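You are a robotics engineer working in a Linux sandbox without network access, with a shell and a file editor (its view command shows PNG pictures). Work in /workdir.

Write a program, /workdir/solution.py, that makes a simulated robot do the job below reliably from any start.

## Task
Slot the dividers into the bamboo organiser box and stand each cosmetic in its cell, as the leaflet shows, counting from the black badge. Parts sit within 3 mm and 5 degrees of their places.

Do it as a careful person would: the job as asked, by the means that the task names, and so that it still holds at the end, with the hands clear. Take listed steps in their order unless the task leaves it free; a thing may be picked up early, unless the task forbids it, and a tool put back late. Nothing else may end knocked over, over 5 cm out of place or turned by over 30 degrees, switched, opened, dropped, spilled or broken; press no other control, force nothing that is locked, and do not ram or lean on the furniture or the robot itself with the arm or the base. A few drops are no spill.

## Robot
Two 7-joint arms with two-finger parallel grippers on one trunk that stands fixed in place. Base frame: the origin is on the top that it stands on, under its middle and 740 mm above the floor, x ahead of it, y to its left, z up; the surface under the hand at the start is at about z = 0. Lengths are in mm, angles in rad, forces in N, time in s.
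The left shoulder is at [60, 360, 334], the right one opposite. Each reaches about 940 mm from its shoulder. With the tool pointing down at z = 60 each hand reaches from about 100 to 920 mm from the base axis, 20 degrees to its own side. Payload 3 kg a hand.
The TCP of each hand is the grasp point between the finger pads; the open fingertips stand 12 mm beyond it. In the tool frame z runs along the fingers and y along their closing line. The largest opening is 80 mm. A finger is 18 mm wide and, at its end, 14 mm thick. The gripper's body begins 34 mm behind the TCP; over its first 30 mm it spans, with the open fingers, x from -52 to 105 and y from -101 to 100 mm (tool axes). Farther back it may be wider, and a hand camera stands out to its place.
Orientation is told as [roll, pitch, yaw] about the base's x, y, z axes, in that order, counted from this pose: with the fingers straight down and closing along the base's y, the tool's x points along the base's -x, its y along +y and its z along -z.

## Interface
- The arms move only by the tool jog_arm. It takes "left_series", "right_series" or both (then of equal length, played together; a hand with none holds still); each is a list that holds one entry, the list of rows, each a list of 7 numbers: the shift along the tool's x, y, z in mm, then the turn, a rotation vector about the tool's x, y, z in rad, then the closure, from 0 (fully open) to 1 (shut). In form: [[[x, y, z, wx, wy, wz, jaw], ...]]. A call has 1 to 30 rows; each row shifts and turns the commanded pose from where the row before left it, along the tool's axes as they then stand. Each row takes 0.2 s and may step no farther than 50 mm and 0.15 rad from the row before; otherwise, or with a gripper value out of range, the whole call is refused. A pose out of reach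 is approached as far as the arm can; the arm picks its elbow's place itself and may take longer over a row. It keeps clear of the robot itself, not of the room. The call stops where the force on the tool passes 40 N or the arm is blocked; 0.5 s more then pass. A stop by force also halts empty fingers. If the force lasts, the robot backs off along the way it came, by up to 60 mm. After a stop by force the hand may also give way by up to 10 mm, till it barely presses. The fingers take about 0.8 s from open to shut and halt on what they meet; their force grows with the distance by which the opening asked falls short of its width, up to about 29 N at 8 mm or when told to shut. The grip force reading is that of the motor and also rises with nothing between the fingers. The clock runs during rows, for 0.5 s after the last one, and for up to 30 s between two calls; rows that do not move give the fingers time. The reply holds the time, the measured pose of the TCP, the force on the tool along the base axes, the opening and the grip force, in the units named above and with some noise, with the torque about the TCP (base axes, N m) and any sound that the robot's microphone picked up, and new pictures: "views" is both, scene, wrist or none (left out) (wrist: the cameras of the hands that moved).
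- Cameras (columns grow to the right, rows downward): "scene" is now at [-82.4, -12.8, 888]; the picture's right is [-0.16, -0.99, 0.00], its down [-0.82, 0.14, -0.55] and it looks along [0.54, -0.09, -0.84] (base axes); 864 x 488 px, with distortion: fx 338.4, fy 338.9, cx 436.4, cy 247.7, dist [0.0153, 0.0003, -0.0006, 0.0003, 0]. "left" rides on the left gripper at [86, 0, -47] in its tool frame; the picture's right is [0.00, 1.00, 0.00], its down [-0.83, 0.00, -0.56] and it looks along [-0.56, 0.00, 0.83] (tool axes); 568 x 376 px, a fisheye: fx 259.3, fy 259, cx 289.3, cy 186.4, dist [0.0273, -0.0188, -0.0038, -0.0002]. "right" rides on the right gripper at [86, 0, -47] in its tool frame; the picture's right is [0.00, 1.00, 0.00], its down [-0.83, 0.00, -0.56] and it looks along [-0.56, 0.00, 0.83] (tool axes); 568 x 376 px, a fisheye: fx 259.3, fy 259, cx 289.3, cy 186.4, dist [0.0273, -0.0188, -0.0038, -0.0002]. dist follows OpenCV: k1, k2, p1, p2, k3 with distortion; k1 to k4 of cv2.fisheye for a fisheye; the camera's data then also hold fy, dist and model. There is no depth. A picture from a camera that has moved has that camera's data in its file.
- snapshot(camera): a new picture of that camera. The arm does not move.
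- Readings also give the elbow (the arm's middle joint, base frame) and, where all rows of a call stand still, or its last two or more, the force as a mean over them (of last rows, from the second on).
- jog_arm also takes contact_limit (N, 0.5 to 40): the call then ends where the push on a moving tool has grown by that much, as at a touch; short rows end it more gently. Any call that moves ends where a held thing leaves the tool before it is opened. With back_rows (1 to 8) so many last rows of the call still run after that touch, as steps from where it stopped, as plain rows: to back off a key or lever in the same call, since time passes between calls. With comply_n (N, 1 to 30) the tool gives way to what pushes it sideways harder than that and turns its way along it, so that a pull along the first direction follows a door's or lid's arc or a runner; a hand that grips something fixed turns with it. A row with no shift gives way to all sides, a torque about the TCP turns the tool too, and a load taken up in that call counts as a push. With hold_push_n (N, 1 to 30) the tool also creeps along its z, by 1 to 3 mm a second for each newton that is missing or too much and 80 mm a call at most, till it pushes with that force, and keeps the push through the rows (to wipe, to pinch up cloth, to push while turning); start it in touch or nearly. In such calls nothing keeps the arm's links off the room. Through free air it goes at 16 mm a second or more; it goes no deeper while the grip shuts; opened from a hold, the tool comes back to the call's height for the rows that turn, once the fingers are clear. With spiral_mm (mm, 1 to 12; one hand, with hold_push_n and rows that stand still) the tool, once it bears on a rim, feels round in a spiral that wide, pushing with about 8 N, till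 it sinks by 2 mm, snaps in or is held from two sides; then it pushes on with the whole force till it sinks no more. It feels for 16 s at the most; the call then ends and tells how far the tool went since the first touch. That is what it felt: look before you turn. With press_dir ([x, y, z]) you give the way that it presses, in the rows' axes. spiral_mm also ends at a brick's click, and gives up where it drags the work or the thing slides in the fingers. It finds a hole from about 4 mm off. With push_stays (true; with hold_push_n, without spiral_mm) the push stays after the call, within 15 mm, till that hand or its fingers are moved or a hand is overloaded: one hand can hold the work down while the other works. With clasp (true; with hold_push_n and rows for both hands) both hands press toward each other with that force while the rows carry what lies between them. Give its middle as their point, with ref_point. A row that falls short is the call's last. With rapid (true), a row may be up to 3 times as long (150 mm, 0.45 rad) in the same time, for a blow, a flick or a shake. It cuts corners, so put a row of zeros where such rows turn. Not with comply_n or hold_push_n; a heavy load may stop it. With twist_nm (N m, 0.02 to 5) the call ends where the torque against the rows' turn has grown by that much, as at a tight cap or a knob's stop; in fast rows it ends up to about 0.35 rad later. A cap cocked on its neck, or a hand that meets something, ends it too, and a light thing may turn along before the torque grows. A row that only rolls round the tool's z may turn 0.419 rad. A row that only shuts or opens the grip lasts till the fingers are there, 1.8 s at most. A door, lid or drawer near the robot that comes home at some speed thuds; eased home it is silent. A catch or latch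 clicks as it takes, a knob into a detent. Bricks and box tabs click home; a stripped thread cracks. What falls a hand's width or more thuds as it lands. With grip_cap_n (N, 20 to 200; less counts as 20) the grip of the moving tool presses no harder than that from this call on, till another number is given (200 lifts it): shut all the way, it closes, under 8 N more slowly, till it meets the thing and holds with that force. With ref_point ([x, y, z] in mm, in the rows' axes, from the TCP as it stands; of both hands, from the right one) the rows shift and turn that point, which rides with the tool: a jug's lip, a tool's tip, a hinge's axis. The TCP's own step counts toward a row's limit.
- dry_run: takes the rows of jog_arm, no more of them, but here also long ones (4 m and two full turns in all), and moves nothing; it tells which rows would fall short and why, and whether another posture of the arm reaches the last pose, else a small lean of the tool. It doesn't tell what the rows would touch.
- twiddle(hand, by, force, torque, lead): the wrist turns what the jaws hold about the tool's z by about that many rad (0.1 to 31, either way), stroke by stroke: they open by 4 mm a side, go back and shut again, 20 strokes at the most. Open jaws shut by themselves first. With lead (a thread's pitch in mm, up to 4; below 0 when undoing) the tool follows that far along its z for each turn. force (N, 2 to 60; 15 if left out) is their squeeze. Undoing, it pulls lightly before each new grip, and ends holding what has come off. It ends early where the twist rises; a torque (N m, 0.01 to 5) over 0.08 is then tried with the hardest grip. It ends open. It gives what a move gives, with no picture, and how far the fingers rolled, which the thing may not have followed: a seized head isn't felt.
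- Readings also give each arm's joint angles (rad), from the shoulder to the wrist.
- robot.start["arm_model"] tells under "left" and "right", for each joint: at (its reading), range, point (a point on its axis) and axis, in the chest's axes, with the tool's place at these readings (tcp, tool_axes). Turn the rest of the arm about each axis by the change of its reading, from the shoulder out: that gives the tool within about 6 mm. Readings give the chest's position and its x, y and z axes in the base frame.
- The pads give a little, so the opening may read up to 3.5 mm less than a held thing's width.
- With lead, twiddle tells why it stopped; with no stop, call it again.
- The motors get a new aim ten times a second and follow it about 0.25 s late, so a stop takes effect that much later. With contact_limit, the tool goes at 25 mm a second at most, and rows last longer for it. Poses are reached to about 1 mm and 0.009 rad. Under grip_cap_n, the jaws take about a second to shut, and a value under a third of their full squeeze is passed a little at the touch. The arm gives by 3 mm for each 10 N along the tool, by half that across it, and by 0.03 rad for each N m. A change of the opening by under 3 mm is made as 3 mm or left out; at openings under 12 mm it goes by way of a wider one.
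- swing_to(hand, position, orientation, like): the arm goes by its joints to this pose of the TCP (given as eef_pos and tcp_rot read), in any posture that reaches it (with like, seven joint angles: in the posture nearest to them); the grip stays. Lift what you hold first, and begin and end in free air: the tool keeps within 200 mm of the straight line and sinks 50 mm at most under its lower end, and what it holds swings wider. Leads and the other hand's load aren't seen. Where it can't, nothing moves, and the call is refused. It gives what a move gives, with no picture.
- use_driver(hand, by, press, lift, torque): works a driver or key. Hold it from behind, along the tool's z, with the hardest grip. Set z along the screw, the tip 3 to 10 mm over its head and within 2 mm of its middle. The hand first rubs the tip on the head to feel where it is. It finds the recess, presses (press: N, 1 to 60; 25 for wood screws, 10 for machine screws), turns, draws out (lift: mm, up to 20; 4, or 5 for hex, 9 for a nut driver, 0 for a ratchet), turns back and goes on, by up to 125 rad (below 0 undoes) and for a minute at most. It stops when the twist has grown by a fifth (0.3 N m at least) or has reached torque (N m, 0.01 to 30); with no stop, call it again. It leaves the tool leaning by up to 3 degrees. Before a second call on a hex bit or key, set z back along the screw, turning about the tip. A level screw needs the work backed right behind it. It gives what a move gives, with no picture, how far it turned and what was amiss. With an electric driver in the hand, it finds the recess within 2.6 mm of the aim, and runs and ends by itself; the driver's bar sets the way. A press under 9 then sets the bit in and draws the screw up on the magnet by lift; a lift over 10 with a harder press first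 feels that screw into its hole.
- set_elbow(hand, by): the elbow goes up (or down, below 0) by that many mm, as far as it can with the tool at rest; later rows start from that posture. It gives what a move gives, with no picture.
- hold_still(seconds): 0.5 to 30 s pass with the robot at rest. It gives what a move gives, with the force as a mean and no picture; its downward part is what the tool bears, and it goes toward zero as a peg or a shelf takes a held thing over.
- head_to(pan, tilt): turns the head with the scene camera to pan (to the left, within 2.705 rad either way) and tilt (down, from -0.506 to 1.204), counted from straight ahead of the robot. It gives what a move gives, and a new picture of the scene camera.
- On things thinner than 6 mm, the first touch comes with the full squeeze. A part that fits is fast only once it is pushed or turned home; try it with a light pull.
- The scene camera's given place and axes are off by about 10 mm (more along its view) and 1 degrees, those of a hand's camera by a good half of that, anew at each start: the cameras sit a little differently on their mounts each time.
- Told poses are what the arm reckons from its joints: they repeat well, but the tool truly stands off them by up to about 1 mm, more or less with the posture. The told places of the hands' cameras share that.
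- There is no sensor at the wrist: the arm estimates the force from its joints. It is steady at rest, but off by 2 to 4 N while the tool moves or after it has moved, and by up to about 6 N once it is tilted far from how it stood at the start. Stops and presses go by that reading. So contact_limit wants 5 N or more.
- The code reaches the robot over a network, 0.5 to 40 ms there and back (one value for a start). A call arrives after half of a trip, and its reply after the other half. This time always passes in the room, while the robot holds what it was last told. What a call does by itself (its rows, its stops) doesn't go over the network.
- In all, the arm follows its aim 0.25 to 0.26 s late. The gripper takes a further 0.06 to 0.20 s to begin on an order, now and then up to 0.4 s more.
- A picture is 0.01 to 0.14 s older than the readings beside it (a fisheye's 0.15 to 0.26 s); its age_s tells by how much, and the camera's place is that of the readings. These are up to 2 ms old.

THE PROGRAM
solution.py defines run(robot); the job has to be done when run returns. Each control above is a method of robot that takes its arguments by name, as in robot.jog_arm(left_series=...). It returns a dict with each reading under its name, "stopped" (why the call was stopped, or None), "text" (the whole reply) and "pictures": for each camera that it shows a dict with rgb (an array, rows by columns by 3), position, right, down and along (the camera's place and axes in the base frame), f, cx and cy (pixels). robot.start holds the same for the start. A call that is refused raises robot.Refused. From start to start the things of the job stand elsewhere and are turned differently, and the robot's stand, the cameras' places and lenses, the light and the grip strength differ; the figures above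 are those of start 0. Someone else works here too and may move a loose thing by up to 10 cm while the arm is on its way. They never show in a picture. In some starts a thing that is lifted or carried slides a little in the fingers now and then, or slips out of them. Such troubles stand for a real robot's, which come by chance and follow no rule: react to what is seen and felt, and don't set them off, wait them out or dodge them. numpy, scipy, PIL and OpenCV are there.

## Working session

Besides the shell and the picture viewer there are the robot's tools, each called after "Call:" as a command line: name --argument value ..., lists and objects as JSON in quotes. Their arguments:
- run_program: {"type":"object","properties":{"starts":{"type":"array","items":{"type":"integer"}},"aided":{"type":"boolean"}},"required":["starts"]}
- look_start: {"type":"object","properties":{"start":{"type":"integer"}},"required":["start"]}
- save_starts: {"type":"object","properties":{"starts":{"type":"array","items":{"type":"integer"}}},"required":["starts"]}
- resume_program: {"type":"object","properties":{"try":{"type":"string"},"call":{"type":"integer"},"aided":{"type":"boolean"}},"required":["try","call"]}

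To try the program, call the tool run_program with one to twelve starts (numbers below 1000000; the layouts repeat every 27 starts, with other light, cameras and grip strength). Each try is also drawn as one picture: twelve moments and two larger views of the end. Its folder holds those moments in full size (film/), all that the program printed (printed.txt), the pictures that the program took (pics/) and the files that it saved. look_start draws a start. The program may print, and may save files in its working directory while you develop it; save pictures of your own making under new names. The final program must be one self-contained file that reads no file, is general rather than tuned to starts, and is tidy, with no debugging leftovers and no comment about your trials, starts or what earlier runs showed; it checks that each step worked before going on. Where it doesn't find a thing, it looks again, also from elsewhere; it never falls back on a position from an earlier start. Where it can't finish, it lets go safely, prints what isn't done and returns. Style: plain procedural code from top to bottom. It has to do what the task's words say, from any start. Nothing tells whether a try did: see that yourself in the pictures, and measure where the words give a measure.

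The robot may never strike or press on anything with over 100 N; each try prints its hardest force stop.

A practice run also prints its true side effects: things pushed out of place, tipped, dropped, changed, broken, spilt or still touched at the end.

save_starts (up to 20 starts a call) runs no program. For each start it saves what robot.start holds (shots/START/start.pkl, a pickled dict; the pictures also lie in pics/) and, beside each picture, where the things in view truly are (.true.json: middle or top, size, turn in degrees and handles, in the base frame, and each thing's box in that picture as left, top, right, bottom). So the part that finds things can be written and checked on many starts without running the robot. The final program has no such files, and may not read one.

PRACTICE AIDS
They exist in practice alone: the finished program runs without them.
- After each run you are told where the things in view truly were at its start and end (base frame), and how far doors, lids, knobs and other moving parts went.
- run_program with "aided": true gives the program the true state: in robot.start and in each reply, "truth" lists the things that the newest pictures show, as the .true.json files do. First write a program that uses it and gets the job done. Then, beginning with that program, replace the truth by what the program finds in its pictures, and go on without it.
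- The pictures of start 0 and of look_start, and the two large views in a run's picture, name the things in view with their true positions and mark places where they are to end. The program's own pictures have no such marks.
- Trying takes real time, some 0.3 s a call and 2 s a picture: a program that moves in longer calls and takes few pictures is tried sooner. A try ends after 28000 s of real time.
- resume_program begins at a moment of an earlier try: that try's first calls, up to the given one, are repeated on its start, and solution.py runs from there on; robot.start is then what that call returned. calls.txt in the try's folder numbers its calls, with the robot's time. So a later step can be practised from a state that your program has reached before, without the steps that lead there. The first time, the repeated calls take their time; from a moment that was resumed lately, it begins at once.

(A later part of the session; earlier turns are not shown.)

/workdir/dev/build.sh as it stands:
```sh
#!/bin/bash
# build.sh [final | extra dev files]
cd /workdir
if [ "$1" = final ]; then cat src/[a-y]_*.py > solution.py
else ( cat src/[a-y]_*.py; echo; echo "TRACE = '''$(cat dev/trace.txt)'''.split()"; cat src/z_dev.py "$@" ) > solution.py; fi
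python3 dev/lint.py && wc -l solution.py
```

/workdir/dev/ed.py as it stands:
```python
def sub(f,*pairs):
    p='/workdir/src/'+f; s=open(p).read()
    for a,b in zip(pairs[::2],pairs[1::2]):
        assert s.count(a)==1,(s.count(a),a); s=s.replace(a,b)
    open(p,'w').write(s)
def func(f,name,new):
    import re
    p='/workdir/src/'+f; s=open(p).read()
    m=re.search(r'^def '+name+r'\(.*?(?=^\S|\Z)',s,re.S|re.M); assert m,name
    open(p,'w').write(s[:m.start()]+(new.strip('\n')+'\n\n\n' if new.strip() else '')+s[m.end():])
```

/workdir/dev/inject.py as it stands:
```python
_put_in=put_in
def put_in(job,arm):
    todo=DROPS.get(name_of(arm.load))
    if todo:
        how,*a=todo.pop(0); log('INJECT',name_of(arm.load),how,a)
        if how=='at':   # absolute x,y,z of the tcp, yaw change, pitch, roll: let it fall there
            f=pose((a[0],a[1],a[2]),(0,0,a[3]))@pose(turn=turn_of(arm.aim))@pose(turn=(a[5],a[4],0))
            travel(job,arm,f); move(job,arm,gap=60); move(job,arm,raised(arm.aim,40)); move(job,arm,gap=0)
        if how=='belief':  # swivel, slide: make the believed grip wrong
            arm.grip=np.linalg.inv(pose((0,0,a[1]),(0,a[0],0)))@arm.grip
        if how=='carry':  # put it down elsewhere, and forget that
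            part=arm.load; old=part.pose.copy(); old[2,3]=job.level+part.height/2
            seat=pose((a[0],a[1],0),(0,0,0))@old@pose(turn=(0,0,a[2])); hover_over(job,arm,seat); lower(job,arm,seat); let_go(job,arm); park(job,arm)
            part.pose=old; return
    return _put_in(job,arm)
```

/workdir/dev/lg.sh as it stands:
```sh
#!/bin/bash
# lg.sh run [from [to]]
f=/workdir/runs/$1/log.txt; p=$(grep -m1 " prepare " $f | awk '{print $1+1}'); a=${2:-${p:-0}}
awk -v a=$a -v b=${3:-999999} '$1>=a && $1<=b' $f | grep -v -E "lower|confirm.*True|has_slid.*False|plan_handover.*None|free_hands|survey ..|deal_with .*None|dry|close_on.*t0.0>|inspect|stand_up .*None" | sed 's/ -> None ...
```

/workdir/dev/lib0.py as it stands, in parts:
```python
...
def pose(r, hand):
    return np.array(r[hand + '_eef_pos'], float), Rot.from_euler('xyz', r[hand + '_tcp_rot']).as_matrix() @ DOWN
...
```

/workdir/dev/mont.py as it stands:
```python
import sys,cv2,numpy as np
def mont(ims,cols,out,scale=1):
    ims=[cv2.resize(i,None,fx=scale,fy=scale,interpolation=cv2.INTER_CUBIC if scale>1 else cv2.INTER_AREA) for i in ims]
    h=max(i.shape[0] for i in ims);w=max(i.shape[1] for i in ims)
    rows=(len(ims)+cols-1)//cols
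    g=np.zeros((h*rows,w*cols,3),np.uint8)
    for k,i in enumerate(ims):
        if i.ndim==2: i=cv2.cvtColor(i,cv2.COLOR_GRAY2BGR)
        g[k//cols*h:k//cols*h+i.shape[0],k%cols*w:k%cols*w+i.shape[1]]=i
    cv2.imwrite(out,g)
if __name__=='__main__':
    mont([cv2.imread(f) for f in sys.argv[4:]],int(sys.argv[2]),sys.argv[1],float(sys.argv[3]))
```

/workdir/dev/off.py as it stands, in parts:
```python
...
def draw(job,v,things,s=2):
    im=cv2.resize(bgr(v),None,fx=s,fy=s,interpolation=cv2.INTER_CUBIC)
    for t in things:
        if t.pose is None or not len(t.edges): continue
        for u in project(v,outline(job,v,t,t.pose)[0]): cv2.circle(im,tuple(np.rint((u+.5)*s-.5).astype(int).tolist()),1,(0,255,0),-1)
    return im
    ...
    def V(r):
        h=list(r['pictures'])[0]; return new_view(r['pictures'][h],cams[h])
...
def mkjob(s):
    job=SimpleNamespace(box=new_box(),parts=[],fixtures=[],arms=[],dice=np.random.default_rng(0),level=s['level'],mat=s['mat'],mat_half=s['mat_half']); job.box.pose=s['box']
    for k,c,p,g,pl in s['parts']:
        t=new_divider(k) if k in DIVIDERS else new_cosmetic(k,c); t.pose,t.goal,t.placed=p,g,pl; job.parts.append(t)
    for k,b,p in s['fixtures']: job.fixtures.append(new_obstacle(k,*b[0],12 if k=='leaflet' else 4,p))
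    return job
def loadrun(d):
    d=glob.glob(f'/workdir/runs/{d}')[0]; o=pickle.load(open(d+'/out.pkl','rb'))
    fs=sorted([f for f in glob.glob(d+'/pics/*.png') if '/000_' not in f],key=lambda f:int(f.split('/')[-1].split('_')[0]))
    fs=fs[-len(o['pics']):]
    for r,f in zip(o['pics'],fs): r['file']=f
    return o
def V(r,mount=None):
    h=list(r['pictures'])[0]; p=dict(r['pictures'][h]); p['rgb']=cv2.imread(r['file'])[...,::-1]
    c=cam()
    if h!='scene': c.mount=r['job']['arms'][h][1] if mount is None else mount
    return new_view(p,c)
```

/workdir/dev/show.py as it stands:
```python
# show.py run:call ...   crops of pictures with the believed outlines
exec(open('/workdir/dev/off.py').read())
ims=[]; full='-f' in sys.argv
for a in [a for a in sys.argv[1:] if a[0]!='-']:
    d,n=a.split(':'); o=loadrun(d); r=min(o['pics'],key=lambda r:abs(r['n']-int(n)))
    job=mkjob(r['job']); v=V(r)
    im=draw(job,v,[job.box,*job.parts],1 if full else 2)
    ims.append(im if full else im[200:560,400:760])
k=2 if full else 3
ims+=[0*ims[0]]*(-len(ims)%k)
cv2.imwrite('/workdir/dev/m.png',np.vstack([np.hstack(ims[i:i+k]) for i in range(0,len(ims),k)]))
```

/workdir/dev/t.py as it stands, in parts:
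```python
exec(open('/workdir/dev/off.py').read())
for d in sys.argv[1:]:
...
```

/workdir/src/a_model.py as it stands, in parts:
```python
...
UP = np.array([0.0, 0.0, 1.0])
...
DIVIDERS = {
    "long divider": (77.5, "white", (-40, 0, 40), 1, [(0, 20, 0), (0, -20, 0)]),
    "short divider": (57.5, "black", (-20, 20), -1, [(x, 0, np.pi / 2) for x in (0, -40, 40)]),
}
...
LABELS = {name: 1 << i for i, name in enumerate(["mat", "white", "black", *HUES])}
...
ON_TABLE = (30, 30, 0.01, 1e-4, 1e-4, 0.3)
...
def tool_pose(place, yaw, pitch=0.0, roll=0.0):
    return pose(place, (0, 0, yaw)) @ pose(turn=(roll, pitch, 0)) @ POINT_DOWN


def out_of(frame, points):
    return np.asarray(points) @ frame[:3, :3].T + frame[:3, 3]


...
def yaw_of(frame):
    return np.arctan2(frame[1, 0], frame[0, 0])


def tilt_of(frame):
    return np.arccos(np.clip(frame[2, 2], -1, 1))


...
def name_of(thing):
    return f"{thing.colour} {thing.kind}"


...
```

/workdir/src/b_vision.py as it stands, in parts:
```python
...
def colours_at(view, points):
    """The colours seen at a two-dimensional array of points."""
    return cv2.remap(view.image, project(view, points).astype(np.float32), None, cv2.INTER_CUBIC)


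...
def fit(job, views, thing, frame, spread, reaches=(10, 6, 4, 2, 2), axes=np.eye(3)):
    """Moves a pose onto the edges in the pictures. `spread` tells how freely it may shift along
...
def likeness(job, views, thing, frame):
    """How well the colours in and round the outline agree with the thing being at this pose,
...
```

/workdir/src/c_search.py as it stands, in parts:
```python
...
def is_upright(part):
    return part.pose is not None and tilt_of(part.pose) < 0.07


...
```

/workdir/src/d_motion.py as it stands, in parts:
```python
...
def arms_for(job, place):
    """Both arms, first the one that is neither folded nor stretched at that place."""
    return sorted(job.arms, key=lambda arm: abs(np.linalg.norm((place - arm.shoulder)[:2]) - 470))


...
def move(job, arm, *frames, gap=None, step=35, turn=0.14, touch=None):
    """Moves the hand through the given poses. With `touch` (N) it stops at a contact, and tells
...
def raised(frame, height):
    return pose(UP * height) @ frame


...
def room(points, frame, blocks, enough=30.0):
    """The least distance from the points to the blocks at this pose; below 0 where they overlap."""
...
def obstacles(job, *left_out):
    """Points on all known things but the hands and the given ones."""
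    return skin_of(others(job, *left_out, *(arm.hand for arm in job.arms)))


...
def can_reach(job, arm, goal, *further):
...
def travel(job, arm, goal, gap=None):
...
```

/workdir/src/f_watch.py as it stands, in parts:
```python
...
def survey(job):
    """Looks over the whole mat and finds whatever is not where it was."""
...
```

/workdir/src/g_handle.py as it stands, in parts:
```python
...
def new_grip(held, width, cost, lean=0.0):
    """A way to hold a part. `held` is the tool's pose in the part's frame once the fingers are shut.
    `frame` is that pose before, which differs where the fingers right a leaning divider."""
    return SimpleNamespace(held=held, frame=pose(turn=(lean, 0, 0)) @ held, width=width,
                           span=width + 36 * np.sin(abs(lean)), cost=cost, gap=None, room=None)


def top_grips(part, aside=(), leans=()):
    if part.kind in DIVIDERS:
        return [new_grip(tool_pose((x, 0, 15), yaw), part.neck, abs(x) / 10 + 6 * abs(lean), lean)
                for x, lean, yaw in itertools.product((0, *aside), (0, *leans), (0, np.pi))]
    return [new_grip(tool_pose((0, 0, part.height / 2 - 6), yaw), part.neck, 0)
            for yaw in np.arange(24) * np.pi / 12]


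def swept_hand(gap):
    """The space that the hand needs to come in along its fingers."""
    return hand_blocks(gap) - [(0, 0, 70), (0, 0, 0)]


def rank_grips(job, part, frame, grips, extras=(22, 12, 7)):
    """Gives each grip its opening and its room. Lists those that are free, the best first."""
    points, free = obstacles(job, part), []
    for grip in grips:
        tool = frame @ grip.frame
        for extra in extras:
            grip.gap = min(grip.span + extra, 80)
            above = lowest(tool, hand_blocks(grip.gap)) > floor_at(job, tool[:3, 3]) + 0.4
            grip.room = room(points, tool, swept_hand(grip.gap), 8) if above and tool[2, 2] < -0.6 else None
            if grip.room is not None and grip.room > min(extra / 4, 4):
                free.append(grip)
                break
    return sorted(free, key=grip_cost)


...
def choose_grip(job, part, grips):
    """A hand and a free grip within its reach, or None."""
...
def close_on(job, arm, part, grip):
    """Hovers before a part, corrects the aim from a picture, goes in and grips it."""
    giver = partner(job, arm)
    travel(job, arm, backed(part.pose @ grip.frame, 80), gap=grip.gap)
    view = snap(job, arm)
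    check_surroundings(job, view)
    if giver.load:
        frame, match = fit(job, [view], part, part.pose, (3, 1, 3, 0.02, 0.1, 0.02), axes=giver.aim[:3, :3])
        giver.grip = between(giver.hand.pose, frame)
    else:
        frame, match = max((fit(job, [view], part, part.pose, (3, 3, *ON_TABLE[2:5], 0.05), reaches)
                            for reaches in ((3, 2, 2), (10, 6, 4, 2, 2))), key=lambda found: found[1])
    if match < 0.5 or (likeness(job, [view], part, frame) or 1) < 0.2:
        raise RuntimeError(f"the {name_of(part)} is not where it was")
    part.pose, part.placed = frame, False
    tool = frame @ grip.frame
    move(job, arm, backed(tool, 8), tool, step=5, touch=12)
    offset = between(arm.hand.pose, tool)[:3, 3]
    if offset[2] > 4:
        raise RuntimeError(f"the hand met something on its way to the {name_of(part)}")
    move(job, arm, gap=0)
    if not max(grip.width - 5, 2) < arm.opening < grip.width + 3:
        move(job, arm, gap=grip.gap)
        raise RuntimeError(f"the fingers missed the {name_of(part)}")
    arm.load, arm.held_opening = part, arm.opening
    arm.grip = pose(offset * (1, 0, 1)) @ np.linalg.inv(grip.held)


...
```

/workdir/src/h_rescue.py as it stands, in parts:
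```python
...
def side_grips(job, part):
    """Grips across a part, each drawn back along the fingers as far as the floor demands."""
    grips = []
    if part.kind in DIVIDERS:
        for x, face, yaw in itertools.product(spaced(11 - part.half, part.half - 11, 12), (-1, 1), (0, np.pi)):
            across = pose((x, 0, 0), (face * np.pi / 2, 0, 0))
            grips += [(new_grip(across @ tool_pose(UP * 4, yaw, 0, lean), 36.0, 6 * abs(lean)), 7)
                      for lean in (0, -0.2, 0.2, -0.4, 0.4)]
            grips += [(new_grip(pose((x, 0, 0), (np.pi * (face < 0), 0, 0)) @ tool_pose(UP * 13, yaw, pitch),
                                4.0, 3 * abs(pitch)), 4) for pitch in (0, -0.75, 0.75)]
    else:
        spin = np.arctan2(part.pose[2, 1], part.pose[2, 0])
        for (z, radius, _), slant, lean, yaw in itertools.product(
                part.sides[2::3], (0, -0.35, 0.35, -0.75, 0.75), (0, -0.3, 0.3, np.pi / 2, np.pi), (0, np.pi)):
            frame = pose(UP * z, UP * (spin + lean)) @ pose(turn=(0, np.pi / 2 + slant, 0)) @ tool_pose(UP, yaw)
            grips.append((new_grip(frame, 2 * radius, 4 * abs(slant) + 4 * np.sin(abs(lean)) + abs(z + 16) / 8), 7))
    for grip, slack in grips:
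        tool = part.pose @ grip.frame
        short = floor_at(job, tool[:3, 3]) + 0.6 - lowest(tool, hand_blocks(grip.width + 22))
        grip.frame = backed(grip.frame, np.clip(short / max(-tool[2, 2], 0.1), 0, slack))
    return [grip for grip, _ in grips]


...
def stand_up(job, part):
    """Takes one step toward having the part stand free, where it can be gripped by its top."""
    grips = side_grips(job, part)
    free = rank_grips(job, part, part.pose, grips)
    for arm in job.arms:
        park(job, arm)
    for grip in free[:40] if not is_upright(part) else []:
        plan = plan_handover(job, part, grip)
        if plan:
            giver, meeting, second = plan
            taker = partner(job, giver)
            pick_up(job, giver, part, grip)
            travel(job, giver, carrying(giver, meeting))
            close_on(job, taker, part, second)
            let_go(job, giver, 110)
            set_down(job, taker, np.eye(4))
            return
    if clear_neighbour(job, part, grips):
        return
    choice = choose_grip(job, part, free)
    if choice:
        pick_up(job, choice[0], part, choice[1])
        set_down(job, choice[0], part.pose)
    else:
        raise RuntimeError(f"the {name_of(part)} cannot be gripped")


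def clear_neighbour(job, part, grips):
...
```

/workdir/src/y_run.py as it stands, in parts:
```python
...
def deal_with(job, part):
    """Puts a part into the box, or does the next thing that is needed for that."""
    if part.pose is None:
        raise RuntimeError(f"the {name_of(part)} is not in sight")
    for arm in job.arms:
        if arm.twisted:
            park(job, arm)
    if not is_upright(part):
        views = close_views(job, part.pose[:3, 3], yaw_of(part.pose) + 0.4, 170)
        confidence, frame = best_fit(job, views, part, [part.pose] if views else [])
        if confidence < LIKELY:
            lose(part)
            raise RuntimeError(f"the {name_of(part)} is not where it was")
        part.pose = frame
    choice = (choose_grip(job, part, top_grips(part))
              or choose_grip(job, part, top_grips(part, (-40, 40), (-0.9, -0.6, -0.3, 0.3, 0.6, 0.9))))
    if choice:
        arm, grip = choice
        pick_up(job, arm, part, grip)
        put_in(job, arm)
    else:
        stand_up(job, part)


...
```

```bash
cd /workdir && cat > /tmp/e.py <<'E'
exec(open('/workdir/dev/ed.py').read())
sub('g_handle.py','''    move(job, arm, gap=0)
    if not max(grip.width - 5, 2) < arm.opening < grip.width + 3:
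        move(job, arm, gap=grip.gap)
''','''    jammed = move(job, arm, gap=0, touch=25)
    if jammed or not max(grip.width - 5, 2) < arm.opening < grip.width + 3:
        move(job, arm, gap=grip.gap, touch=25)
''','''        tool = frame @ grip.frame
        for extra in extras:
''','''        tool = frame @ grip.frame
        grip.cost += job.dice.uniform(0, 2 * max(part.tries - 2, 0))
        for extra in extras:
''','''Lists those that are free, the best first."""
''','''Lists those that are free, the best first.
    The order is shuffled a little after failed tries, so that no grip is tried over and over."""
''')
sub('y_run.py','''    choice = (choose_grip(job, part, top_grips(part))
              or choose_grip(job, part, top_grips(part, (-40, 40), (-0.9, -0.6, -0.3, 0.3, 0.6, 0.9))))
''','''    choice = choose_grip(job, part, top_grips(part))
    if not choice and part.kind in DIVIDERS and tilt_of(part.pose) < 0.95:
        choice = choose_grip(job, part, top_grips(part, (-40, 40), (-0.75, -0.5, -0.25, 0.25, 0.5, 0.75)))
''')
sub('h_rescue.py','''    else:
        raise RuntimeError(f"the {name_of(part)} cannot be gripped")
''','''    elif not drag_clear(job, part, [grip for grip in grips if grip.room is not None]):
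        raise RuntimeError(f"the {name_of(part)} cannot be gripped")
''')
open('/workdir/src/h_rescue.py','a').write('''def drag_clear(job, part, grips):
    """Drags a part under the shut fingertips to where it can be gripped. Tells whether it could."""
    points, blocks = obstacles(job, part), swept_hand(0)
    top = part.pose[:3, 3] + UP * (part.blocks[:, 1, 1].max() + 12)
    for length, way in itertools.product((20, 35, 55), np.arange(8) * np.pi / 4):
        shift = out_of(pose(turn=UP * (yaw_of(job.box.pose) + way)), (length, 0, 0))
        if (any(room(points, pose(share * shift + 2 * UP) @ part.pose, part.blocks) < 0 for share in (0.3, 0.6, 1))
                or not rank_grips(job, part, pose(0.7 * shift) @ part.pose, grips, [12])):
            continue
        tools = [tool_pose(top, yaw) for yaw in np.arange(24) * np.pi / 12]
        rooms = [min(room(points, frame, blocks) for frame in (tool, pose(shift) @ tool)) for tool in tools]
        for i, arm in itertools.product(np.argsort(rooms)[::-1], arms_for(job, top)):
            if rooms[i] > 1.5 and can_reach(job, arm, raised(tools[i], 80), tools[i]):
                travel(job, arm, raised(tools[i], 80), gap=0)
                if not move(job, arm, raised(tools[i], 5), step=5, touch=10):
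                    move(job, arm, raised(tools[i], -8), step=1, touch=6)
                    move(job, arm, raised(arm.aim, -1), pose(shift - UP) @ arm.aim, step=3, touch=20)
                move(job, arm, raised(arm.aim, 80), step=12)
                part.pose = pose(shift) @ part.pose
                survey(job)
                return True
    return False


''')
E
python3 /tmp/e.py; python3 dev/mk.py 028_start23 121 "{}" "globals().update(MOST_TRIES=3); recover(job); fill_in(job,[p for p in P('long divider') if p.pose[1,3]>-200])"
```

```text
unused: ['sys']
1804 solution.py
resume at 131 ['overview', 'look', 'snap'] next ['look', 'snap']
```

Call:
resume_program --try "028_start23" --call 126 --aided true

```text
start 23: the program ran to its end; ended at 658 s after 241 calls; force stops 0; side effects: none; picture: runs/031_start23/film.png
truly, at the start (base frame, mm): bamboo organiser box middle [560.0, -100.0, 29.0], turned 90.0 degrees; long divider middle [620.0, -330.0, 26.0], turned 90.0 degrees; long divider middle [565.0, -330.0, 26.0], turned 90.0 degrees; short divider middle [505.0, -330.0, 26.0], turned 90.0 degrees; short divider middle [450.0, -330.0, 26.0], turned 90.0 degrees; short divider middle [395.0, -330.0, 26.0], turned 90.0 degrees; nail varnish middle [540.0, 120.0, 45.0], turned 90.0 degrees; nail varnish middle [390.0, 50.0, 45.0], turned 90.0 degrees; nail varnish middle [615.0, 50.0, 45.0], turned 90.0 degrees; nail varnish middle [465.0, 120.0, 45.0], turned 90.0 degrees; lipstick tube middle [615.0, 190.0, 46.0], turned 90.0 degrees; lipstick tube middle [465.0, 50.0, 46.0], turned 90.0 degrees; lipstick tube middle [390.0, 120.0, 46.0], turned 90.0 degrees; balm stick middle [465.0, 190.0, 39.0], turned 90.0 degrees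; balm stick middle [540.0, 50.0, 39.0], turned 90.0 degrees; balm stick middle [615.0, 120.0, 39.0], turned 90.0 degrees
truly, at the end (base frame, mm): bamboo organiser box middle [560.0, -100.0, 29.0], turned 90.0 degrees; long divider middle [620.0, -330.0, 26.0], turned 90.0 degrees; long divider middle [540.0, -99.0, 32.0], turned 90.0 degrees; short divider middle [505.0, -330.0, 26.0], turned 90.0 degrees; short divider middle [450.0, -330.0, 26.0], turned 90.0 degrees; short divider middle [395.0, -330.0, 26.0], turned 90.0 degrees; nail varnish middle [540.0, 120.0, 45.0], turned 90.0 degrees; nail varnish middle [390.0, 50.0, 45.0], turned 90.0 degrees; nail varnish middle [615.0, 50.0, 45.0], turned 90.0 degrees; nail varnish middle [465.0, 120.0, 45.0], turned 90.0 degrees; lipstick tube middle [615.0, 190.0, 46.0], turned 90.0 degrees; lipstick tube middle [465.0, 50.0, 46.0], turned 90.0 degrees; lipstick tube middle [390.0, 120.0, 46.0], turned 90.0 degrees; balm stick middle [465.0, 190.0, 39.0], turned 90.0 degrees; balm stick middle [540.0, 50.0, 39.0], turned 90.0 degrees; balm stick middle [615.0, 120.0, 39.0], turned 90.0 degrees
['white long divider', 'black short divider', 'black short divider', 'black short divider', 'red varnish', 'teal varnish', 'purple varnish', 'yellow varnish', 'pink lipstick', 'red lipstick', 'orange lipstick', 'green balm', 'blue balm', 'yellow balm']
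```

```bash
cd /workdir; N=30 W=180 dev/lg.sh 031_start23 0; grep drag_clear runs/031_start23/moves.txt | grep -v overview| cut -c1-150 | sed 's/, /,/g'
```

```text
 60 locate long <[ 527.2 -110.6 35.2] y91.6 t91.0> err[0.2 0.4 0.2] true y92.0 t90 m [0.61 0.55 0.61 0.64]
 80 clear_neighbour (long,()) -> False
 148 locate long <[ 554.7 -113.5 35.9] y110.7 t86.2> err[ 0.7 0.5 -0.1] true y111.0 t85 m [0.52 0.59 0.62 0.69]
 172 plan_handover (long,frame=<[-33.2 -4. 0. ] y180.0 t90.0> width=36.00 cost=0.00 gap=58.00 room=7.50) -> (right,<[464. -98. 117.5] y0.0 t45.0>,frame=<[40. 0. 15.] y180.0 t180.0>
 178 close_on long <[ 555. -113.2 35.4] y110.4 t85.5> err[ 1. 0.8 -0.6] true y111.0 t85 m [0.94 0.93]
 188 close_on long <[463.7 -98. 117.2] y-0.1 t45.3> err[0.7 0. 0.2] true y0.0 t45 m [0.99]
 200 set_down (left,<[0. 0. 0.] y0.0 t0.0>)
 241 END clock 656.5 cpu 33 pics 42
82 361.0 stand_up/drag_clear/travel right 25 [526.9,-110.7,129.1] [0.0,0.002,0.002] [-0.4,-2.8,-1.8] 0.0 [-0.1,0.3,0.6,2.3,-0.3,0.6,0.7] 
83 361.8 drag_clear/travel/move right 0 [526.8,-110.9,129.2] [0.0,0.002,0.002] [-0.3,-2.7,-1.8] 0.0 [-0.1,0.3,0.6,2.3,-0.3,0.6,0.7] ['righ
84 365.7 deal_with/stand_up/drag_clear right 17 [527.4,-111.4,53.8] [0.0,0.002,0.002] [-0.1,-1.4,-0.3] 0.0 [0.0,0.5,0.4,2.3,-0.5,0.5,0.8] 
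85 367.2 deal_with/stand_up/drag_clear right 14 [527.2,-111.0,52.8] [0.0,0.002,0.002] [0.4,-0.1,2.6] 0.0 [0.0,0.5,0.4,2.3,-0.5,0.5,0.8] ['
86 370.5 deal_with/stand_up/drag_clear right 14 [561.4,-110.8,52.3] [-0.002,0.004,0.003] [-0.4,-1.4,1.8] 0.0 [0.0,0.6,0.4,2.1,-0.4,0.5,0.8
87 372.7 deal_with/stand_up/drag_clear right 8 [561.3,-111.0,131.0] [0.0,0.002,0.002] [2.5,0.8,-1.0] 0.0 [-0.1,0.4,0.5,2.2,-0.3,0.6,0.7] 
88 373.9 stand_up/drag_clear/move right 0 [561.3,-110.9,130.8] [0.0,0.002,0.002] [2.2,-0.5,-2.5] 0.0 [0.2,0.3,0.2,2.2,-0.1,0.6,0.5] ['righ
```

```bash
cd /workdir && awk '$1>=199 && $1<=212' runs/028_start24/moves.txt | cut -c1-150 | sed 's/, /,/g'; python3 dev/mk.py 028_start24 200 "{}" "globals().update(MOST_TRIES=4); recover(job); fill_in(job,[p for p in P('short divider') if p.pose is not None and not is_upright(p)])"
```

```text
199 318.4 attempt/deal_with/pick_up right 6 [449.2,-329.3,95.2] [0.004,0.0,1.567] [0.0,-0.4,-0.2] 3.2 [0.1,0.1,-0.1,2.8,0.0,0.3,-1.5] 
201 320.0 attempt/deal_with/put_in right 5 [475.5,-285.4,96.0] [-0.042,0.002,1.211] [-1.2,-0.4,0.7] 3.2 [0.3,0.1,-0.1,2.7,-0.0,0.3,-1.0] 
202 321.0 attempt/deal_with/put_in right 1 [475.5,-285.6,96.0] [-0.042,0.002,1.211] [-1.4,-1.2,0.6] 11.3 [0.3,0.1,-0.1,2.7,-0.0,0.3,-1.0] 
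204 323.5 attempt/deal_with/put_in right 2 [475.9,-286.0,121.5] [-0.042,0.002,1.211] [-0.9,0.8,-0.6] 11.3 [0.2,0.1,-0.1,2.7,-0.1,0.4,-1.0]
205 324.4 attempt/deal_with/put_in right 1 [475.4,-285.9,121.1] [-0.044,0.01,1.212] [-0.7,0.5,0.1] 0.0 [0.3,0.1,-0.1,2.7,-0.1,0.4,-1.0] 
206 325.6 recover/attempt/free_hands right 3 [475.1,-285.7,167.2] [-0.044,0.01,1.212] [1.0,2.1,-0.3] 0.0 [0.3,-0.1,-0.1,2.7,-0.1,0.5,-1.0]
208 330.2 overview/look/travel right 20 [568.2,-16.9,246.1] [0.0,-0.103,3.113] [-0.8,-0.7,1.0] 60.5 [0.5,0.3,0.1,1.8,0.0,1.1,-2.6] 
211 337.9 look/park/travel right 29 [379.2,-620.0,369.1] [0.004,-0.003,-0.004] [-0.1,0.0,0.6] 60.5 [-0.3,-0.5,-0.3,2.4,-0.2,1.2,-0.5] 
unused: ['sys']
1804 solution.py
resume at 210 ['overview', 'look', 'snap'] next ['look', 'snap']
```

Call:
resume_program --try "028_start24" --call 205 --aided true

```text
start 24: the program ran to its end; ended at 970 s after 351 calls; force stops 3, the hardest at 46 N; side effects: none; picture: runs/032_start24/film.png
truly, at the start (base frame, mm): bamboo organiser box middle [560.0, -100.0, 29.0], turned 90.0 degrees; long divider middle [620.0, -330.0, 26.0], turned 90.0 degrees; long divider middle [565.0, -330.0, 26.0], turned 90.0 degrees; short divider middle [505.0, -330.0, 26.0], turned 90.0 degrees; short divider middle [450.0, -330.0, 26.0], turned 90.0 degrees; short divider middle [395.0, -330.0, 26.0], turned 90.0 degrees; nail varnish middle [540.0, 120.0, 45.0], turned 90.0 degrees; nail varnish middle [390.0, 50.0, 45.0], turned 90.0 degrees; nail varnish middle [615.0, 50.0, 45.0], turned 90.0 degrees; nail varnish middle [465.0, 120.0, 45.0], turned 90.0 degrees; lipstick tube middle [615.0, 190.0, 46.0], turned 90.0 degrees; lipstick tube middle [465.0, 50.0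, 46.0], turned 90.0 degrees; lipstick tube middle [390.0, 120.0, 46.0], turned 90.0 degrees; balm stick middle [465.0, 190.0, 39.0], turned 90.0 degrees; balm stick middle [540.0, 50.0, 39.0], turned 90.0 degrees; balm stick middle [615.0, 120.0, 39.0], turned 90.0 degrees
truly, at the end (base frame, mm): bamboo organiser box middle [561.0, -101.0, 29.0], turned 90.0 degrees; long divider middle [581.0, -100.0, 32.0], turned 90.0 degrees; long divider middle [541.0, -100.0, 32.0], turned 90.0 degrees; short divider middle [561.0, -100.0, 32.0], turned -180.0 degrees; short divider middle [411.0, -90.0, 26.0], turned 180.0 degrees; short divider middle [395.0, -330.0, 26.0], turned 90.0 degrees; nail varnish middle [540.0, 120.0, 45.0], turned 90.0 degrees; nail varnish middle [390.0, 50.0, 45.0], turned 90.0 degrees; nail varnish middle [615.0, 50.0, 45.0], turned 90.0 degrees; nail varnish middle [465.0, 120.0, 45.0], turned 90.0 degrees; lipstick tube middle [615.0, 190.0, 46.0], turned 90.0 degrees; lipstick tube middle [465.0, 50.0, 46.0], turned 90.0 degrees; lipstick tube middle [390.0, 120.0, 46.0], turned 90.0 degrees; balm stick middle [465.0, 190.0, 39.0], turned 90.0 degrees; balm stick middle [540.0, 50.0, 39.0], turned 90.0 degrees; balm stick middle [615.0, 120.0, 39.0], turned 90.0 degrees
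Setback: the fingers missed the black short divider.
Setback: the right hand did not get to its aim: None.
Setback: the fingers missed the black short divider.
['black short divider', 'black short divider', 'red varnish', 'teal varnish', 'purple varnish', 'yellow varnish', 'pink lipstick', 'red lipstick', 'orange lipstick', 'green balm', 'blue balm', 'yellow balm']
```

```bash
cd /workdir; N=30 W=200 dev/lg.sh 032_start24 0; python3 dev/mk.py 028_start24 523 "{}" "globals().update(MOST_TRIES=1); attempt(job,deal_with,[p for p in P('short divider') if p.pose is not None and not is_upright(p)][0])"
```

```text
 55 locate short <[ 481.6 -288.3 15.9] y78.0 t68.5> err[-0.4 0.7 -1.1] true y78.0 t68 m [0.44 0.43 0.45 0.52]
 77 plan_handover (short,frame=<[46.5 10.9 1.4] y180.0 t101.5> width=36.00 cost=1.20 gap=48.00 room=8.00) -> (right,<[ 464. -100. 102.] y180.0 t39.3>,frame=<[-40. 0. 15.] y180.0 t180.0> width=4.00 cos
 84 ERR stand_up the fingers missed the short
 143 locate short <[ 475.3 -289.4 15.7] y77.6 t69.5> err[ 0.3 0.6 -0.3] true y78.0 t69 m [0.5 0.44 0.54 0.55]
 165 plan_handover (short,frame=<[-46.5 -10.6 1.3] y180.0 t101.5> width=36.00 cost=1.20 gap=58.00 room=8.00) -> (right,<[ 464. -100. 102.] y0.0 t39.3>,frame=<[40. 0. 15.] y180.0 t180.0> width=4.00 cos
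 171 ERR stand_up the fingers missed the short
 228 locate short <[ 488.8 -291.3 18. ] y-104.2 t60.5> err[-0.2 0.7 -1. ] true y76.0 t60 m [0.47 0.43 0.46 0.49]
 247 clear_neighbour (short,()) -> False
 254 close_on short <[ 488.9 -290.9 18. ] y-104.1 t60.6> err[-0.1 1.1 -1. ] true y76.0 t60 m [0.79 0.79]
 265 set_down (right,<[ 489.2 -291. 75.2] y-104.0 t60.5>)
 295 plan_handover (short,frame=<[-34.9 -10.6 0. ] y-0.0 t90.0> width=36.00 cost=0.66 gap=58.00 room=8.00) -> (right,<[ 464. -100. 117.] y0.0 t45.0>,frame=<[40. 0. 15.] y180.0 t180.0> width=4.00 cost=
 300 close_on short <[ 409.7 -180.7 9. ] y-26.8 t90.0> err[-0.3 0.3 -1. ] true y153.0 t90 m [0.98 0.98]
 309 close_on short <[463.8 -96.2 111.9] y-0.7 t42.3> err[-0.2 0.8 -1.1] true y180.0 t45 m [0.85]
 329 set_down (left,<[0. 0. 0.] y0.0 t0.0>)
 351 END clock 968.7 cpu 63 pics 63
unused: ['sys']
1804 solution.py
resume at 523 ['close_views', 'look', 'snap'] next ['look', 'snap']
```

Call:
resume_program --try "028_start24" --call 523 --aided true

```text
start 24: the program ran to its end; ended at 925 s after 20 calls; force stops 0; side effects: none; picture: runs/033_start24/film.png
truly, at the start (base frame, mm): bamboo organiser box middle [560.0, -100.0, 29.0], turned 90.0 degrees; long divider middle [620.0, -330.0, 26.0], turned 90.0 degrees; long divider middle [565.0, -330.0, 26.0], turned 90.0 degrees; short divider middle [505.0, -330.0, 26.0], turned 90.0 degrees; short divider middle [450.0, -330.0, 26.0], turned 90.0 degrees; short divider middle [395.0, -330.0, 26.0], turned 90.0 degrees; nail varnish middle [540.0, 120.0, 45.0], turned 90.0 degrees; nail varnish middle [390.0, 50.0, 45.0], turned 90.0 degrees; nail varnish middle [615.0, 50.0, 45.0], turned 90.0 degrees; nail varnish middle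 [465.0, 120.0, 45.0], turned 90.0 degrees; lipstick tube middle [615.0, 190.0, 46.0], turned 90.0 degrees; lipstick tube middle [465.0, 50.0, 46.0], turned 90.0 degrees; lipstick tube middle [390.0, 120.0, 46.0], turned 90.0 degrees; balm stick middle [465.0, 190.0, 39.0], turned 90.0 degrees; balm stick middle [540.0, 50.0, 39.0], turned 90.0 degrees; balm stick middle [615.0, 120.0, 39.0], turned 90.0 degrees
truly, at the end (base frame, mm): bamboo organiser box middle [559.0, -100.0, 29.0], turned 90.0 degrees; long divider middle [579.0, -100.0, 32.0], turned 90.0 degrees; long divider middle [539.0, -100.0, 32.0], turned 90.0 degrees; short divider middle [559.0, -100.0, 32.0], turned 180.0 degrees; short divider middle [476.0, -275.0, 10.0], turned 84.0 degrees; short divider middle [559.0, -140.0, 32.0], turned -1.0 degrees; nail varnish middle [539.0, 120.0, 45.0], turned 90.0 degrees; nail varnish middle [389.0, 51.0, 45.0], turned 90.0 degrees; nail varnish middle [614.0, 50.0, 45.0], turned 90.0 degrees; nail varnish middle [464.0, 121.0, 45.0], turned 90.0 degrees; lipstick tube middle [615.0, 190.0, 46.0], turned 90.0 degrees; lipstick tube middle [464.0, 51.0, 46.0], turned 90.0 degrees; lipstick tube middle [389.0, 121.0, 46.0], turned 90.0 degrees; balm stick middle [465.0, 191.0, 39.0], turned 90.0 degrees; balm stick middle [539.0, 50.0, 39.0], turned 90.0 degrees; balm stick middle [614.0, 120.0, 39.0], turned 90.0 degrees
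Setback: the black short divider is not where it was.
['black short divider', 'red varnish', 'teal varnish', 'purple varnish', 'yellow varnish', 'pink lipstick', 'red lipstick', 'orange lipstick', 'green balm', 'blue balm', 'yellow balm']
```

```bash
cd /workdir && awk '($1>=78 && $1<=88) || ($1>=166 && $1<=174) || ($1>=250 && $1<=256)' runs/032_start24/moves.txt | sed 's/, /,/g' | awk '{ $10=""; print}' | cut -c1-230; python3 dev/show.py 032_start24:81 032_start24:168 032_start24:252 032_start24:55 032_start24:50 032_start24:46
```

```text
78 469.0 pick_up/close_on/travel right 22 [474.3,-239.5,104.9] [-0.178,0.0,1.361] [0.5,-0.1,-0.4] 48.3 
79 469.9 close_on/travel/move right 0 [474.4,-239.7,105.0] [-0.178,0.0,1.359] [0.5,-0.1,-0.4] 48.3  ['right hand out of reach,approached as far as the arm can: row 1']
82 475.4 stand_up/pick_up/close_on right 18 [488.6,-242.2,26.9] [-0.176,0.0,1.361] [-1.9,0.8,2.2] 48.3 
83 477.6 stand_up/pick_up/close_on right 1 [493.3,-244.7,51.7] [-0.187,-0.007,1.363] [-6.9,-5.5,27.0] 4.1  ['stops so far: 1,the hardest at 40 N','stopped in row 1 (right hand): the force on the tool passed its limit at 40 N (the 
84 479.3 stand_up/pick_up/close_on right 1 [493.1,-244.4,50.4] [-0.18,-0.009,1.363] [0.0,-0.2,-1.8] 48.3  ['stops so far: 1,the hardest at 40 N']
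85 481.4 recover/attempt/free_hands right 8 [476.9,-241.1,121.6] [-0.171,-0.009,1.361] [-1.3,-0.1,0.7] 48.3  ['stops so far: 1,the hardest at 40 N']
86 482.6 recover/attempt/free_hands right 3 [476.3,-240.1,167.7] [-0.171,0.0,1.363] [-0.5,1.0,-0.5] 48.3  ['stops so far: 1,the hardest at 40 N']
87 483.4 attempt/free_hands/move right 0 [476.5,-240.1,167.7] [-0.171,0.0,1.363] [-0.6,1.0,-0.6] 48.3  ['right hand out of reach,approached as far as the arm can: row 1','stops so far: 1,the hardest at 40 N']
166 629.2 pick_up/close_on/travel right 21 [480.5,-337.9,105.5] [0.162,0.0,1.353] [0.4,0.8,1.0] 57.3  ['stops so far: 1,the hardest at 40 N']
169 634.7 stand_up/pick_up/close_on right 18 [467.9,-335.6,27.0] [0.161,0.0,1.362] [0.2,-0.2,2.8] 57.3  ['stops so far: 1,the hardest at 40 N']
170 636.3 stand_up/pick_up/close_on right 1 [468.0,-334.9,41.6] [0.137,0.002,1.379] [2.7,-1.0,10.9] 9.7  ['stops so far: 2,the hardest at 46 N','stopped in row 1 (right hand): the force on the tool passed its limit at 46 N (the re
171 638.3 stand_up/pick_up/close_on right 1 [467.7,-334.6,41.7] [0.134,0.003,1.375] [-0.3,-0.3,0.9] 58.4  ['stops so far: 2,the hardest at 46 N']
172 640.4 recover/attempt/free_hands right 8 [477.5,-337.2,118.5] [0.15,0.003,1.366] [-0.2,1.2,-0.8] 58.4  ['stops so far: 2,the hardest at 46 N']
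173 641.6 recover/attempt/free_hands right 3 [477.3,-337.3,164.7] [0.15,0.004,1.369] [-0.3,-2.1,-1.5] 58.4  ['stops so far: 2,the hardest at 46 N']
250 785.2 close_on/travel/move right 0 [487.2,-254.8,103.9] [-0.113,-0.002,1.32] [-0.4,2.9,0.9] 58.4  ['right hand out of reach,approached as far as the arm can: row 1','stops so far: 2,the hardest at 46 N']
253 790.7 stand_up/pick_up/close_on right 18 [495.5,-256.9,25.0] [-0.112,-0.002,1.32] [-2.2,0.0,1.2] 58.4  ['stops so far: 2,the hardest at 46 N']
254 791.9 stand_up/pick_up/close_on right 1 [495.7,-256.6,24.2] [-0.115,-0.002,1.326] [-1.2,2.1,-0.8] 33.1  ['stops so far: 2,the hardest at 46 N']
255 793.6 deal_with/stand_up/pick_up right 6 [495.6,-257.0,79.3] [-0.115,-0.002,1.326] [-1.9,0.5,-0.9] 32.9  ['stops so far: 2,the hardest at 46 N']
```

View /workdir/dev/m.png

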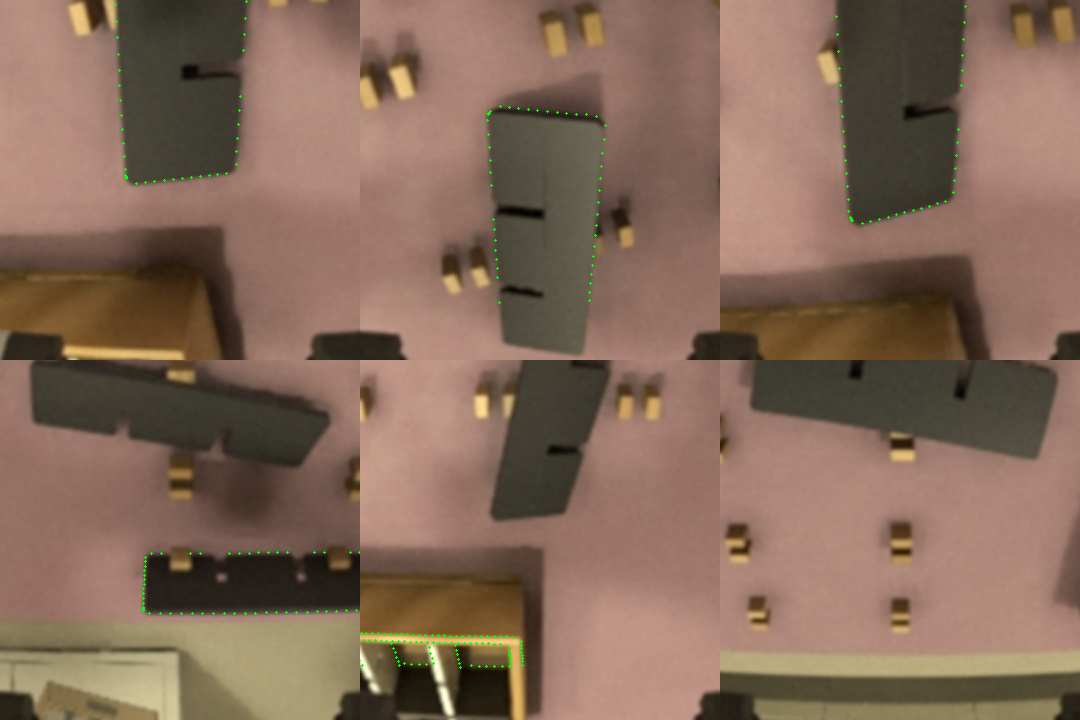

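```bash
cd /workdir && cat > /tmp/e.py <<'E'
exec(open('/workdir/dev/ed.py').read())
sub('h_rescue.py','''    if part.kind in DIVIDERS:
        for x, face, yaw in''','''    if part.kind in DIVIDERS:
        slope = min(abs(np.pi / 2 - tilt_of(part.pose)), 0.55)
        leans = slope * np.array([0, -0.5, 0.5, -1, 1] if slope > 0.03 else [0])
        for x, face, yaw in''','''            grips += [(new_grip(across @ tool_pose(UP * 4, yaw, 0, lean), 36.0, 6 * abs(lean)), 7)
                      for lean in (0, -0.2, 0.2, -0.4, 0.4)]
''','''            grips += [(new_grip(across @ tool_pose((0, 0, 0), yaw, 0, lean) @ pose(UP * (18 * abs(lean) - 4)),
                                36 * np.cos(lean) + 4 * abs(lean), 6 * abs(lean)), 7) for lean in leans]
''')
E
python3 /tmp/e.py; awk '($1>=296 && $1<=308)' runs/032_start24/moves.txt | sed 's/, /,/g' | cut -c1-130
python3 dev/mk.py 032_start24 296 "{}" "globals().update(MOST_TRIES=1); a=job.arms[1]; p=[p for p in P('short divider') if not is_upright(p)][0]; a.load=p; a.grip=s['arms']['right'][2]; a.held_opening=a.opening; a.gap=0; p.pose=a.hand.pose@a.grip; job.arms[0].parked=True; seat=pose((527,-309,9),UP*(np.radians(76.5)-yaw_of(p.pose)))@pose(turn=turn_of(p.pose)); seat=seat@best_turn(job,a,seat,(0,np.pi)); hover_over(job,a,seat); move(job,a,carrying(a,raised(seat,13)),step=4,touch=10); let_go(job,a); p.pose=seat; attempt(job,deal_with,p)"
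```

```text
296 870.3 pick_up/close_on/travel right 30 [379.6,-164.5,99.7] [-0.003,-0.002,2.676] [-1.2,1.4,0.6] 57.0 [0.0,0.0,0.5,2.8,-0.0,0.3
299 875.8 stand_up/pick_up/close_on right 18 [378.6,-164.9,20.5] [-0.002,-0.002,2.676] [0.4,-0.8,-0.3] 57.0 [0.3,0.3,0.1,2.7,-0.5,
300 877.5 stand_up/pick_up/close_on right 1 [378.5,-164.9,20.5] [-0.002,-0.002,2.676] [0.3,-0.7,-0.6] 34.7 [0.3,0.3,0.1,2.7,-0.5,0
301 879.2 deal_with/stand_up/pick_up right 6 [378.3,-164.9,74.9] [-0.002,-0.002,2.676] [0.1,-0.1,0.2] 34.7 [0.0,0.1,0.4,2.8,-0.2,0
302 882.6 deal_with/stand_up/travel right 14 [429.4,-104.1,120.8] [-0.787,-0.002,-3.14] [0.2,-1.6,-0.2] 34.7 [-1.0,0.7,1.4,2.7,0.8
303 883.4 stand_up/travel/move right 0 [429.4,-104.0,120.7] [-0.787,-0.002,-3.14] [0.2,-1.6,-0.2] 34.7 [-1.0,0.7,1.4,2.7,0.8,0.1,-
304 890.4 stand_up/close_on/travel left 30 [505.5,-33.9,277.2] [-0.784,0.002,0.007] [-1.4,0.7,-0.5] 26.0 [0.2,0.1,0.5,2.2,1.1,0.6,
305 891.8 stand_up/close_on/travel left 4 [505.7,-33.5,184.7] [-0.784,0.002,0.005] [-1.7,1.1,0.4] 26.0 [0.2,0.3,0.5,2.2,1.3,0.5,-0
308 897.2 deal_with/stand_up/close_on left 18 [504.5,-86.3,122.7] [-0.736,0.017,-0.009] [-1.4,0.8,1.0] 26.0 [0.3,0.5,0.5,2.1,1.2,0
unused: ['sys']
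1806 solution.py
resume at 298 ['pick_up', 'close_on', 'snap'] next ['close_on', 'snap']
```

Call:
resume_program --try "032_start24" --call 506 --aided true

```text
start 24: the program ran to its end; ended at 927 s after 30 calls; force stops 3, the hardest at 46 N; side effects: none; picture: runs/034_start24/film.png
truly, at the start (base frame, mm): bamboo organiser box middle [560.0, -100.0, 29.0], turned 90.0 degrees; long divider middle [620.0, -330.0, 26.0], turned 90.0 degrees; long divider middle [565.0, -330.0, 26.0], turned 90.0 degrees; short divider middle [505.0, -330.0, 26.0], turned 90.0 degrees; short divider middle [450.0, -330.0, 26.0], turned 90.0 degrees; short divider middle [395.0, -330.0, 26.0], turned 90.0 degrees; nail varnish middle [540.0, 120.0, 45.0], turned 90.0 degrees; nail varnish middle [390.0, 50.0, 45.0], turned 90.0 degrees; nail varnish middle [615.0, 50.0, 45.0], turned 90.0 degrees; nail varnish middle [465.0, 120.0, 45.0], turned 90.0 degrees; lipstick tube middle [615.0, 190.0, 46.0], turned 90.0 degrees; lipstick tube middle [465.0, 50.0, 46.0], turned 90.0 degrees; lipstick tube middle [390.0, 120.0, 46.0], turned 90.0 degrees; balm stick middle [465.0, 190.0, 39.0], turned 90.0 degrees; balm stick middle [540.0, 50.0, 39.0], turned 90.0 degrees; balm stick middle [615.0, 120.0, 39.0], turned 90.0 degrees
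truly, at the end (base frame, mm): bamboo organiser box middle [561.0, -101.0, 29.0], turned 90.0 degrees; long divider middle [581.0, -100.0, 32.0], turned 90.0 degrees; long divider middle [541.0, -100.0, 32.0], turned 90.0 degrees; short divider middle [561.0, -100.0, 32.0], turned -180.0 degrees; short divider middle [528.0, -309.0, 10.0], turned -104.0 degrees; short divider middle [395.0, -330.0, 26.0], turned 90.0 degrees; nail varnish middle [540.0, 120.0, 45.0], turned 90.0 degrees; nail varnish middle [390.0, 50.0, 45.0], turned 90.0 degrees; nail varnish middle [615.0, 50.0, 45.0], turned 90.0 degrees; nail varnish middle [465.0, 120.0, 45.0], turned 90.0 degrees; lipstick tube middle [615.0, 190.0, 46.0], turned 90.0 degrees; lipstick tube middle [465.0, 50.0, 46.0], turned 90.0 degrees; lipstick tube middle [390.0, 120.0, 46.0], turned 90.0 degrees; balm stick middle [465.0, 190.0, 39.0], turned 90.0 degrees; balm stick middle [540.0, 50.0, 39.0], turned 90.0 degrees; balm stick middle [615.0, 120.0, 39.0], turned 90.0 degrees
Setback: the black short divider is not where it was.
['black short divider', 'black short divider', 'red varnish', 'teal varnish', 'purple varnish', 'yellow varnish', 'pink lipstick', 'red lipstick', 'orange lipstick', 'green balm', 'blue balm', 'yellow balm']
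```

```bash
cd /workdir; sed -n '504,508p' runs/032_start24/calls.txt; N=30 W=200 dev/lg.sh 034_start24 0
```

```text
504 875.8 s jog_arm
505 877.5 s jog_arm
506 879.2 s jog_arm
507 882.6 s jog_arm
508 883.4 s set_elbow
 27 plan_handover (short,frame=<[-34.9 -10.6 0. ] y180.0 t90.0> width=36.00 cost=0.00 gap=48.00 room=5.51) -> (right,<[ 464. -100. 117.] y0.0 t45.0>,frame=<[40. 0. 15.] y180.0 t180.0> width=4.00 cost=
 30 ERR stand_up the short is not where it was
 30 END clock 926.2 cpu 3 pics 5
```

```bash
cd /workdir && cat > /tmp/s.py <<'E'
exec(open('/workdir/dev/off.py').read())
o=loadrun('034_start24'); r=o['pics'][-1]; job=mkjob(r['job']); v=V(r)
p=[p for p in job.parts if p.kind=='short divider' and not is_upright(p)][0]
for re in ((3,2,2),(10,6,4,2,2)):
    f,m=fit(job,[v],p,p.pose,(3,3,*ON_TABLE[2:5],.05),re); print(m,likeness(job,[v],p,f),f[:3,3])
print(colours_at(v,out_of(p.pose,[[(x,0,0) for x in (-50,-30,0,30,50)]])))
a=draw(job,v,[p],1); b=np.uint8(255*((v.labels&LABELS['black'])>0))[...,None].repeat(3,2)
cv2.imwrite('/workdir/dev/m.png',np.hstack([a,b]))
E
python3 /tmp/s.py
```

```text
0.8133333333333334 0.053779807204464736 [ 528.08 -308.41    9.04]
0.8157894736842105 0.053779807204464736 [ 528.09 -308.42    9.04]
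[[[0.96 0.99 1.04]
  [0.94 0.96 1.  ]
  [0.98 0.99 1.04]
  [0.94 0.95 1.  ]
  [0.88 0.89 0.92]]]
```

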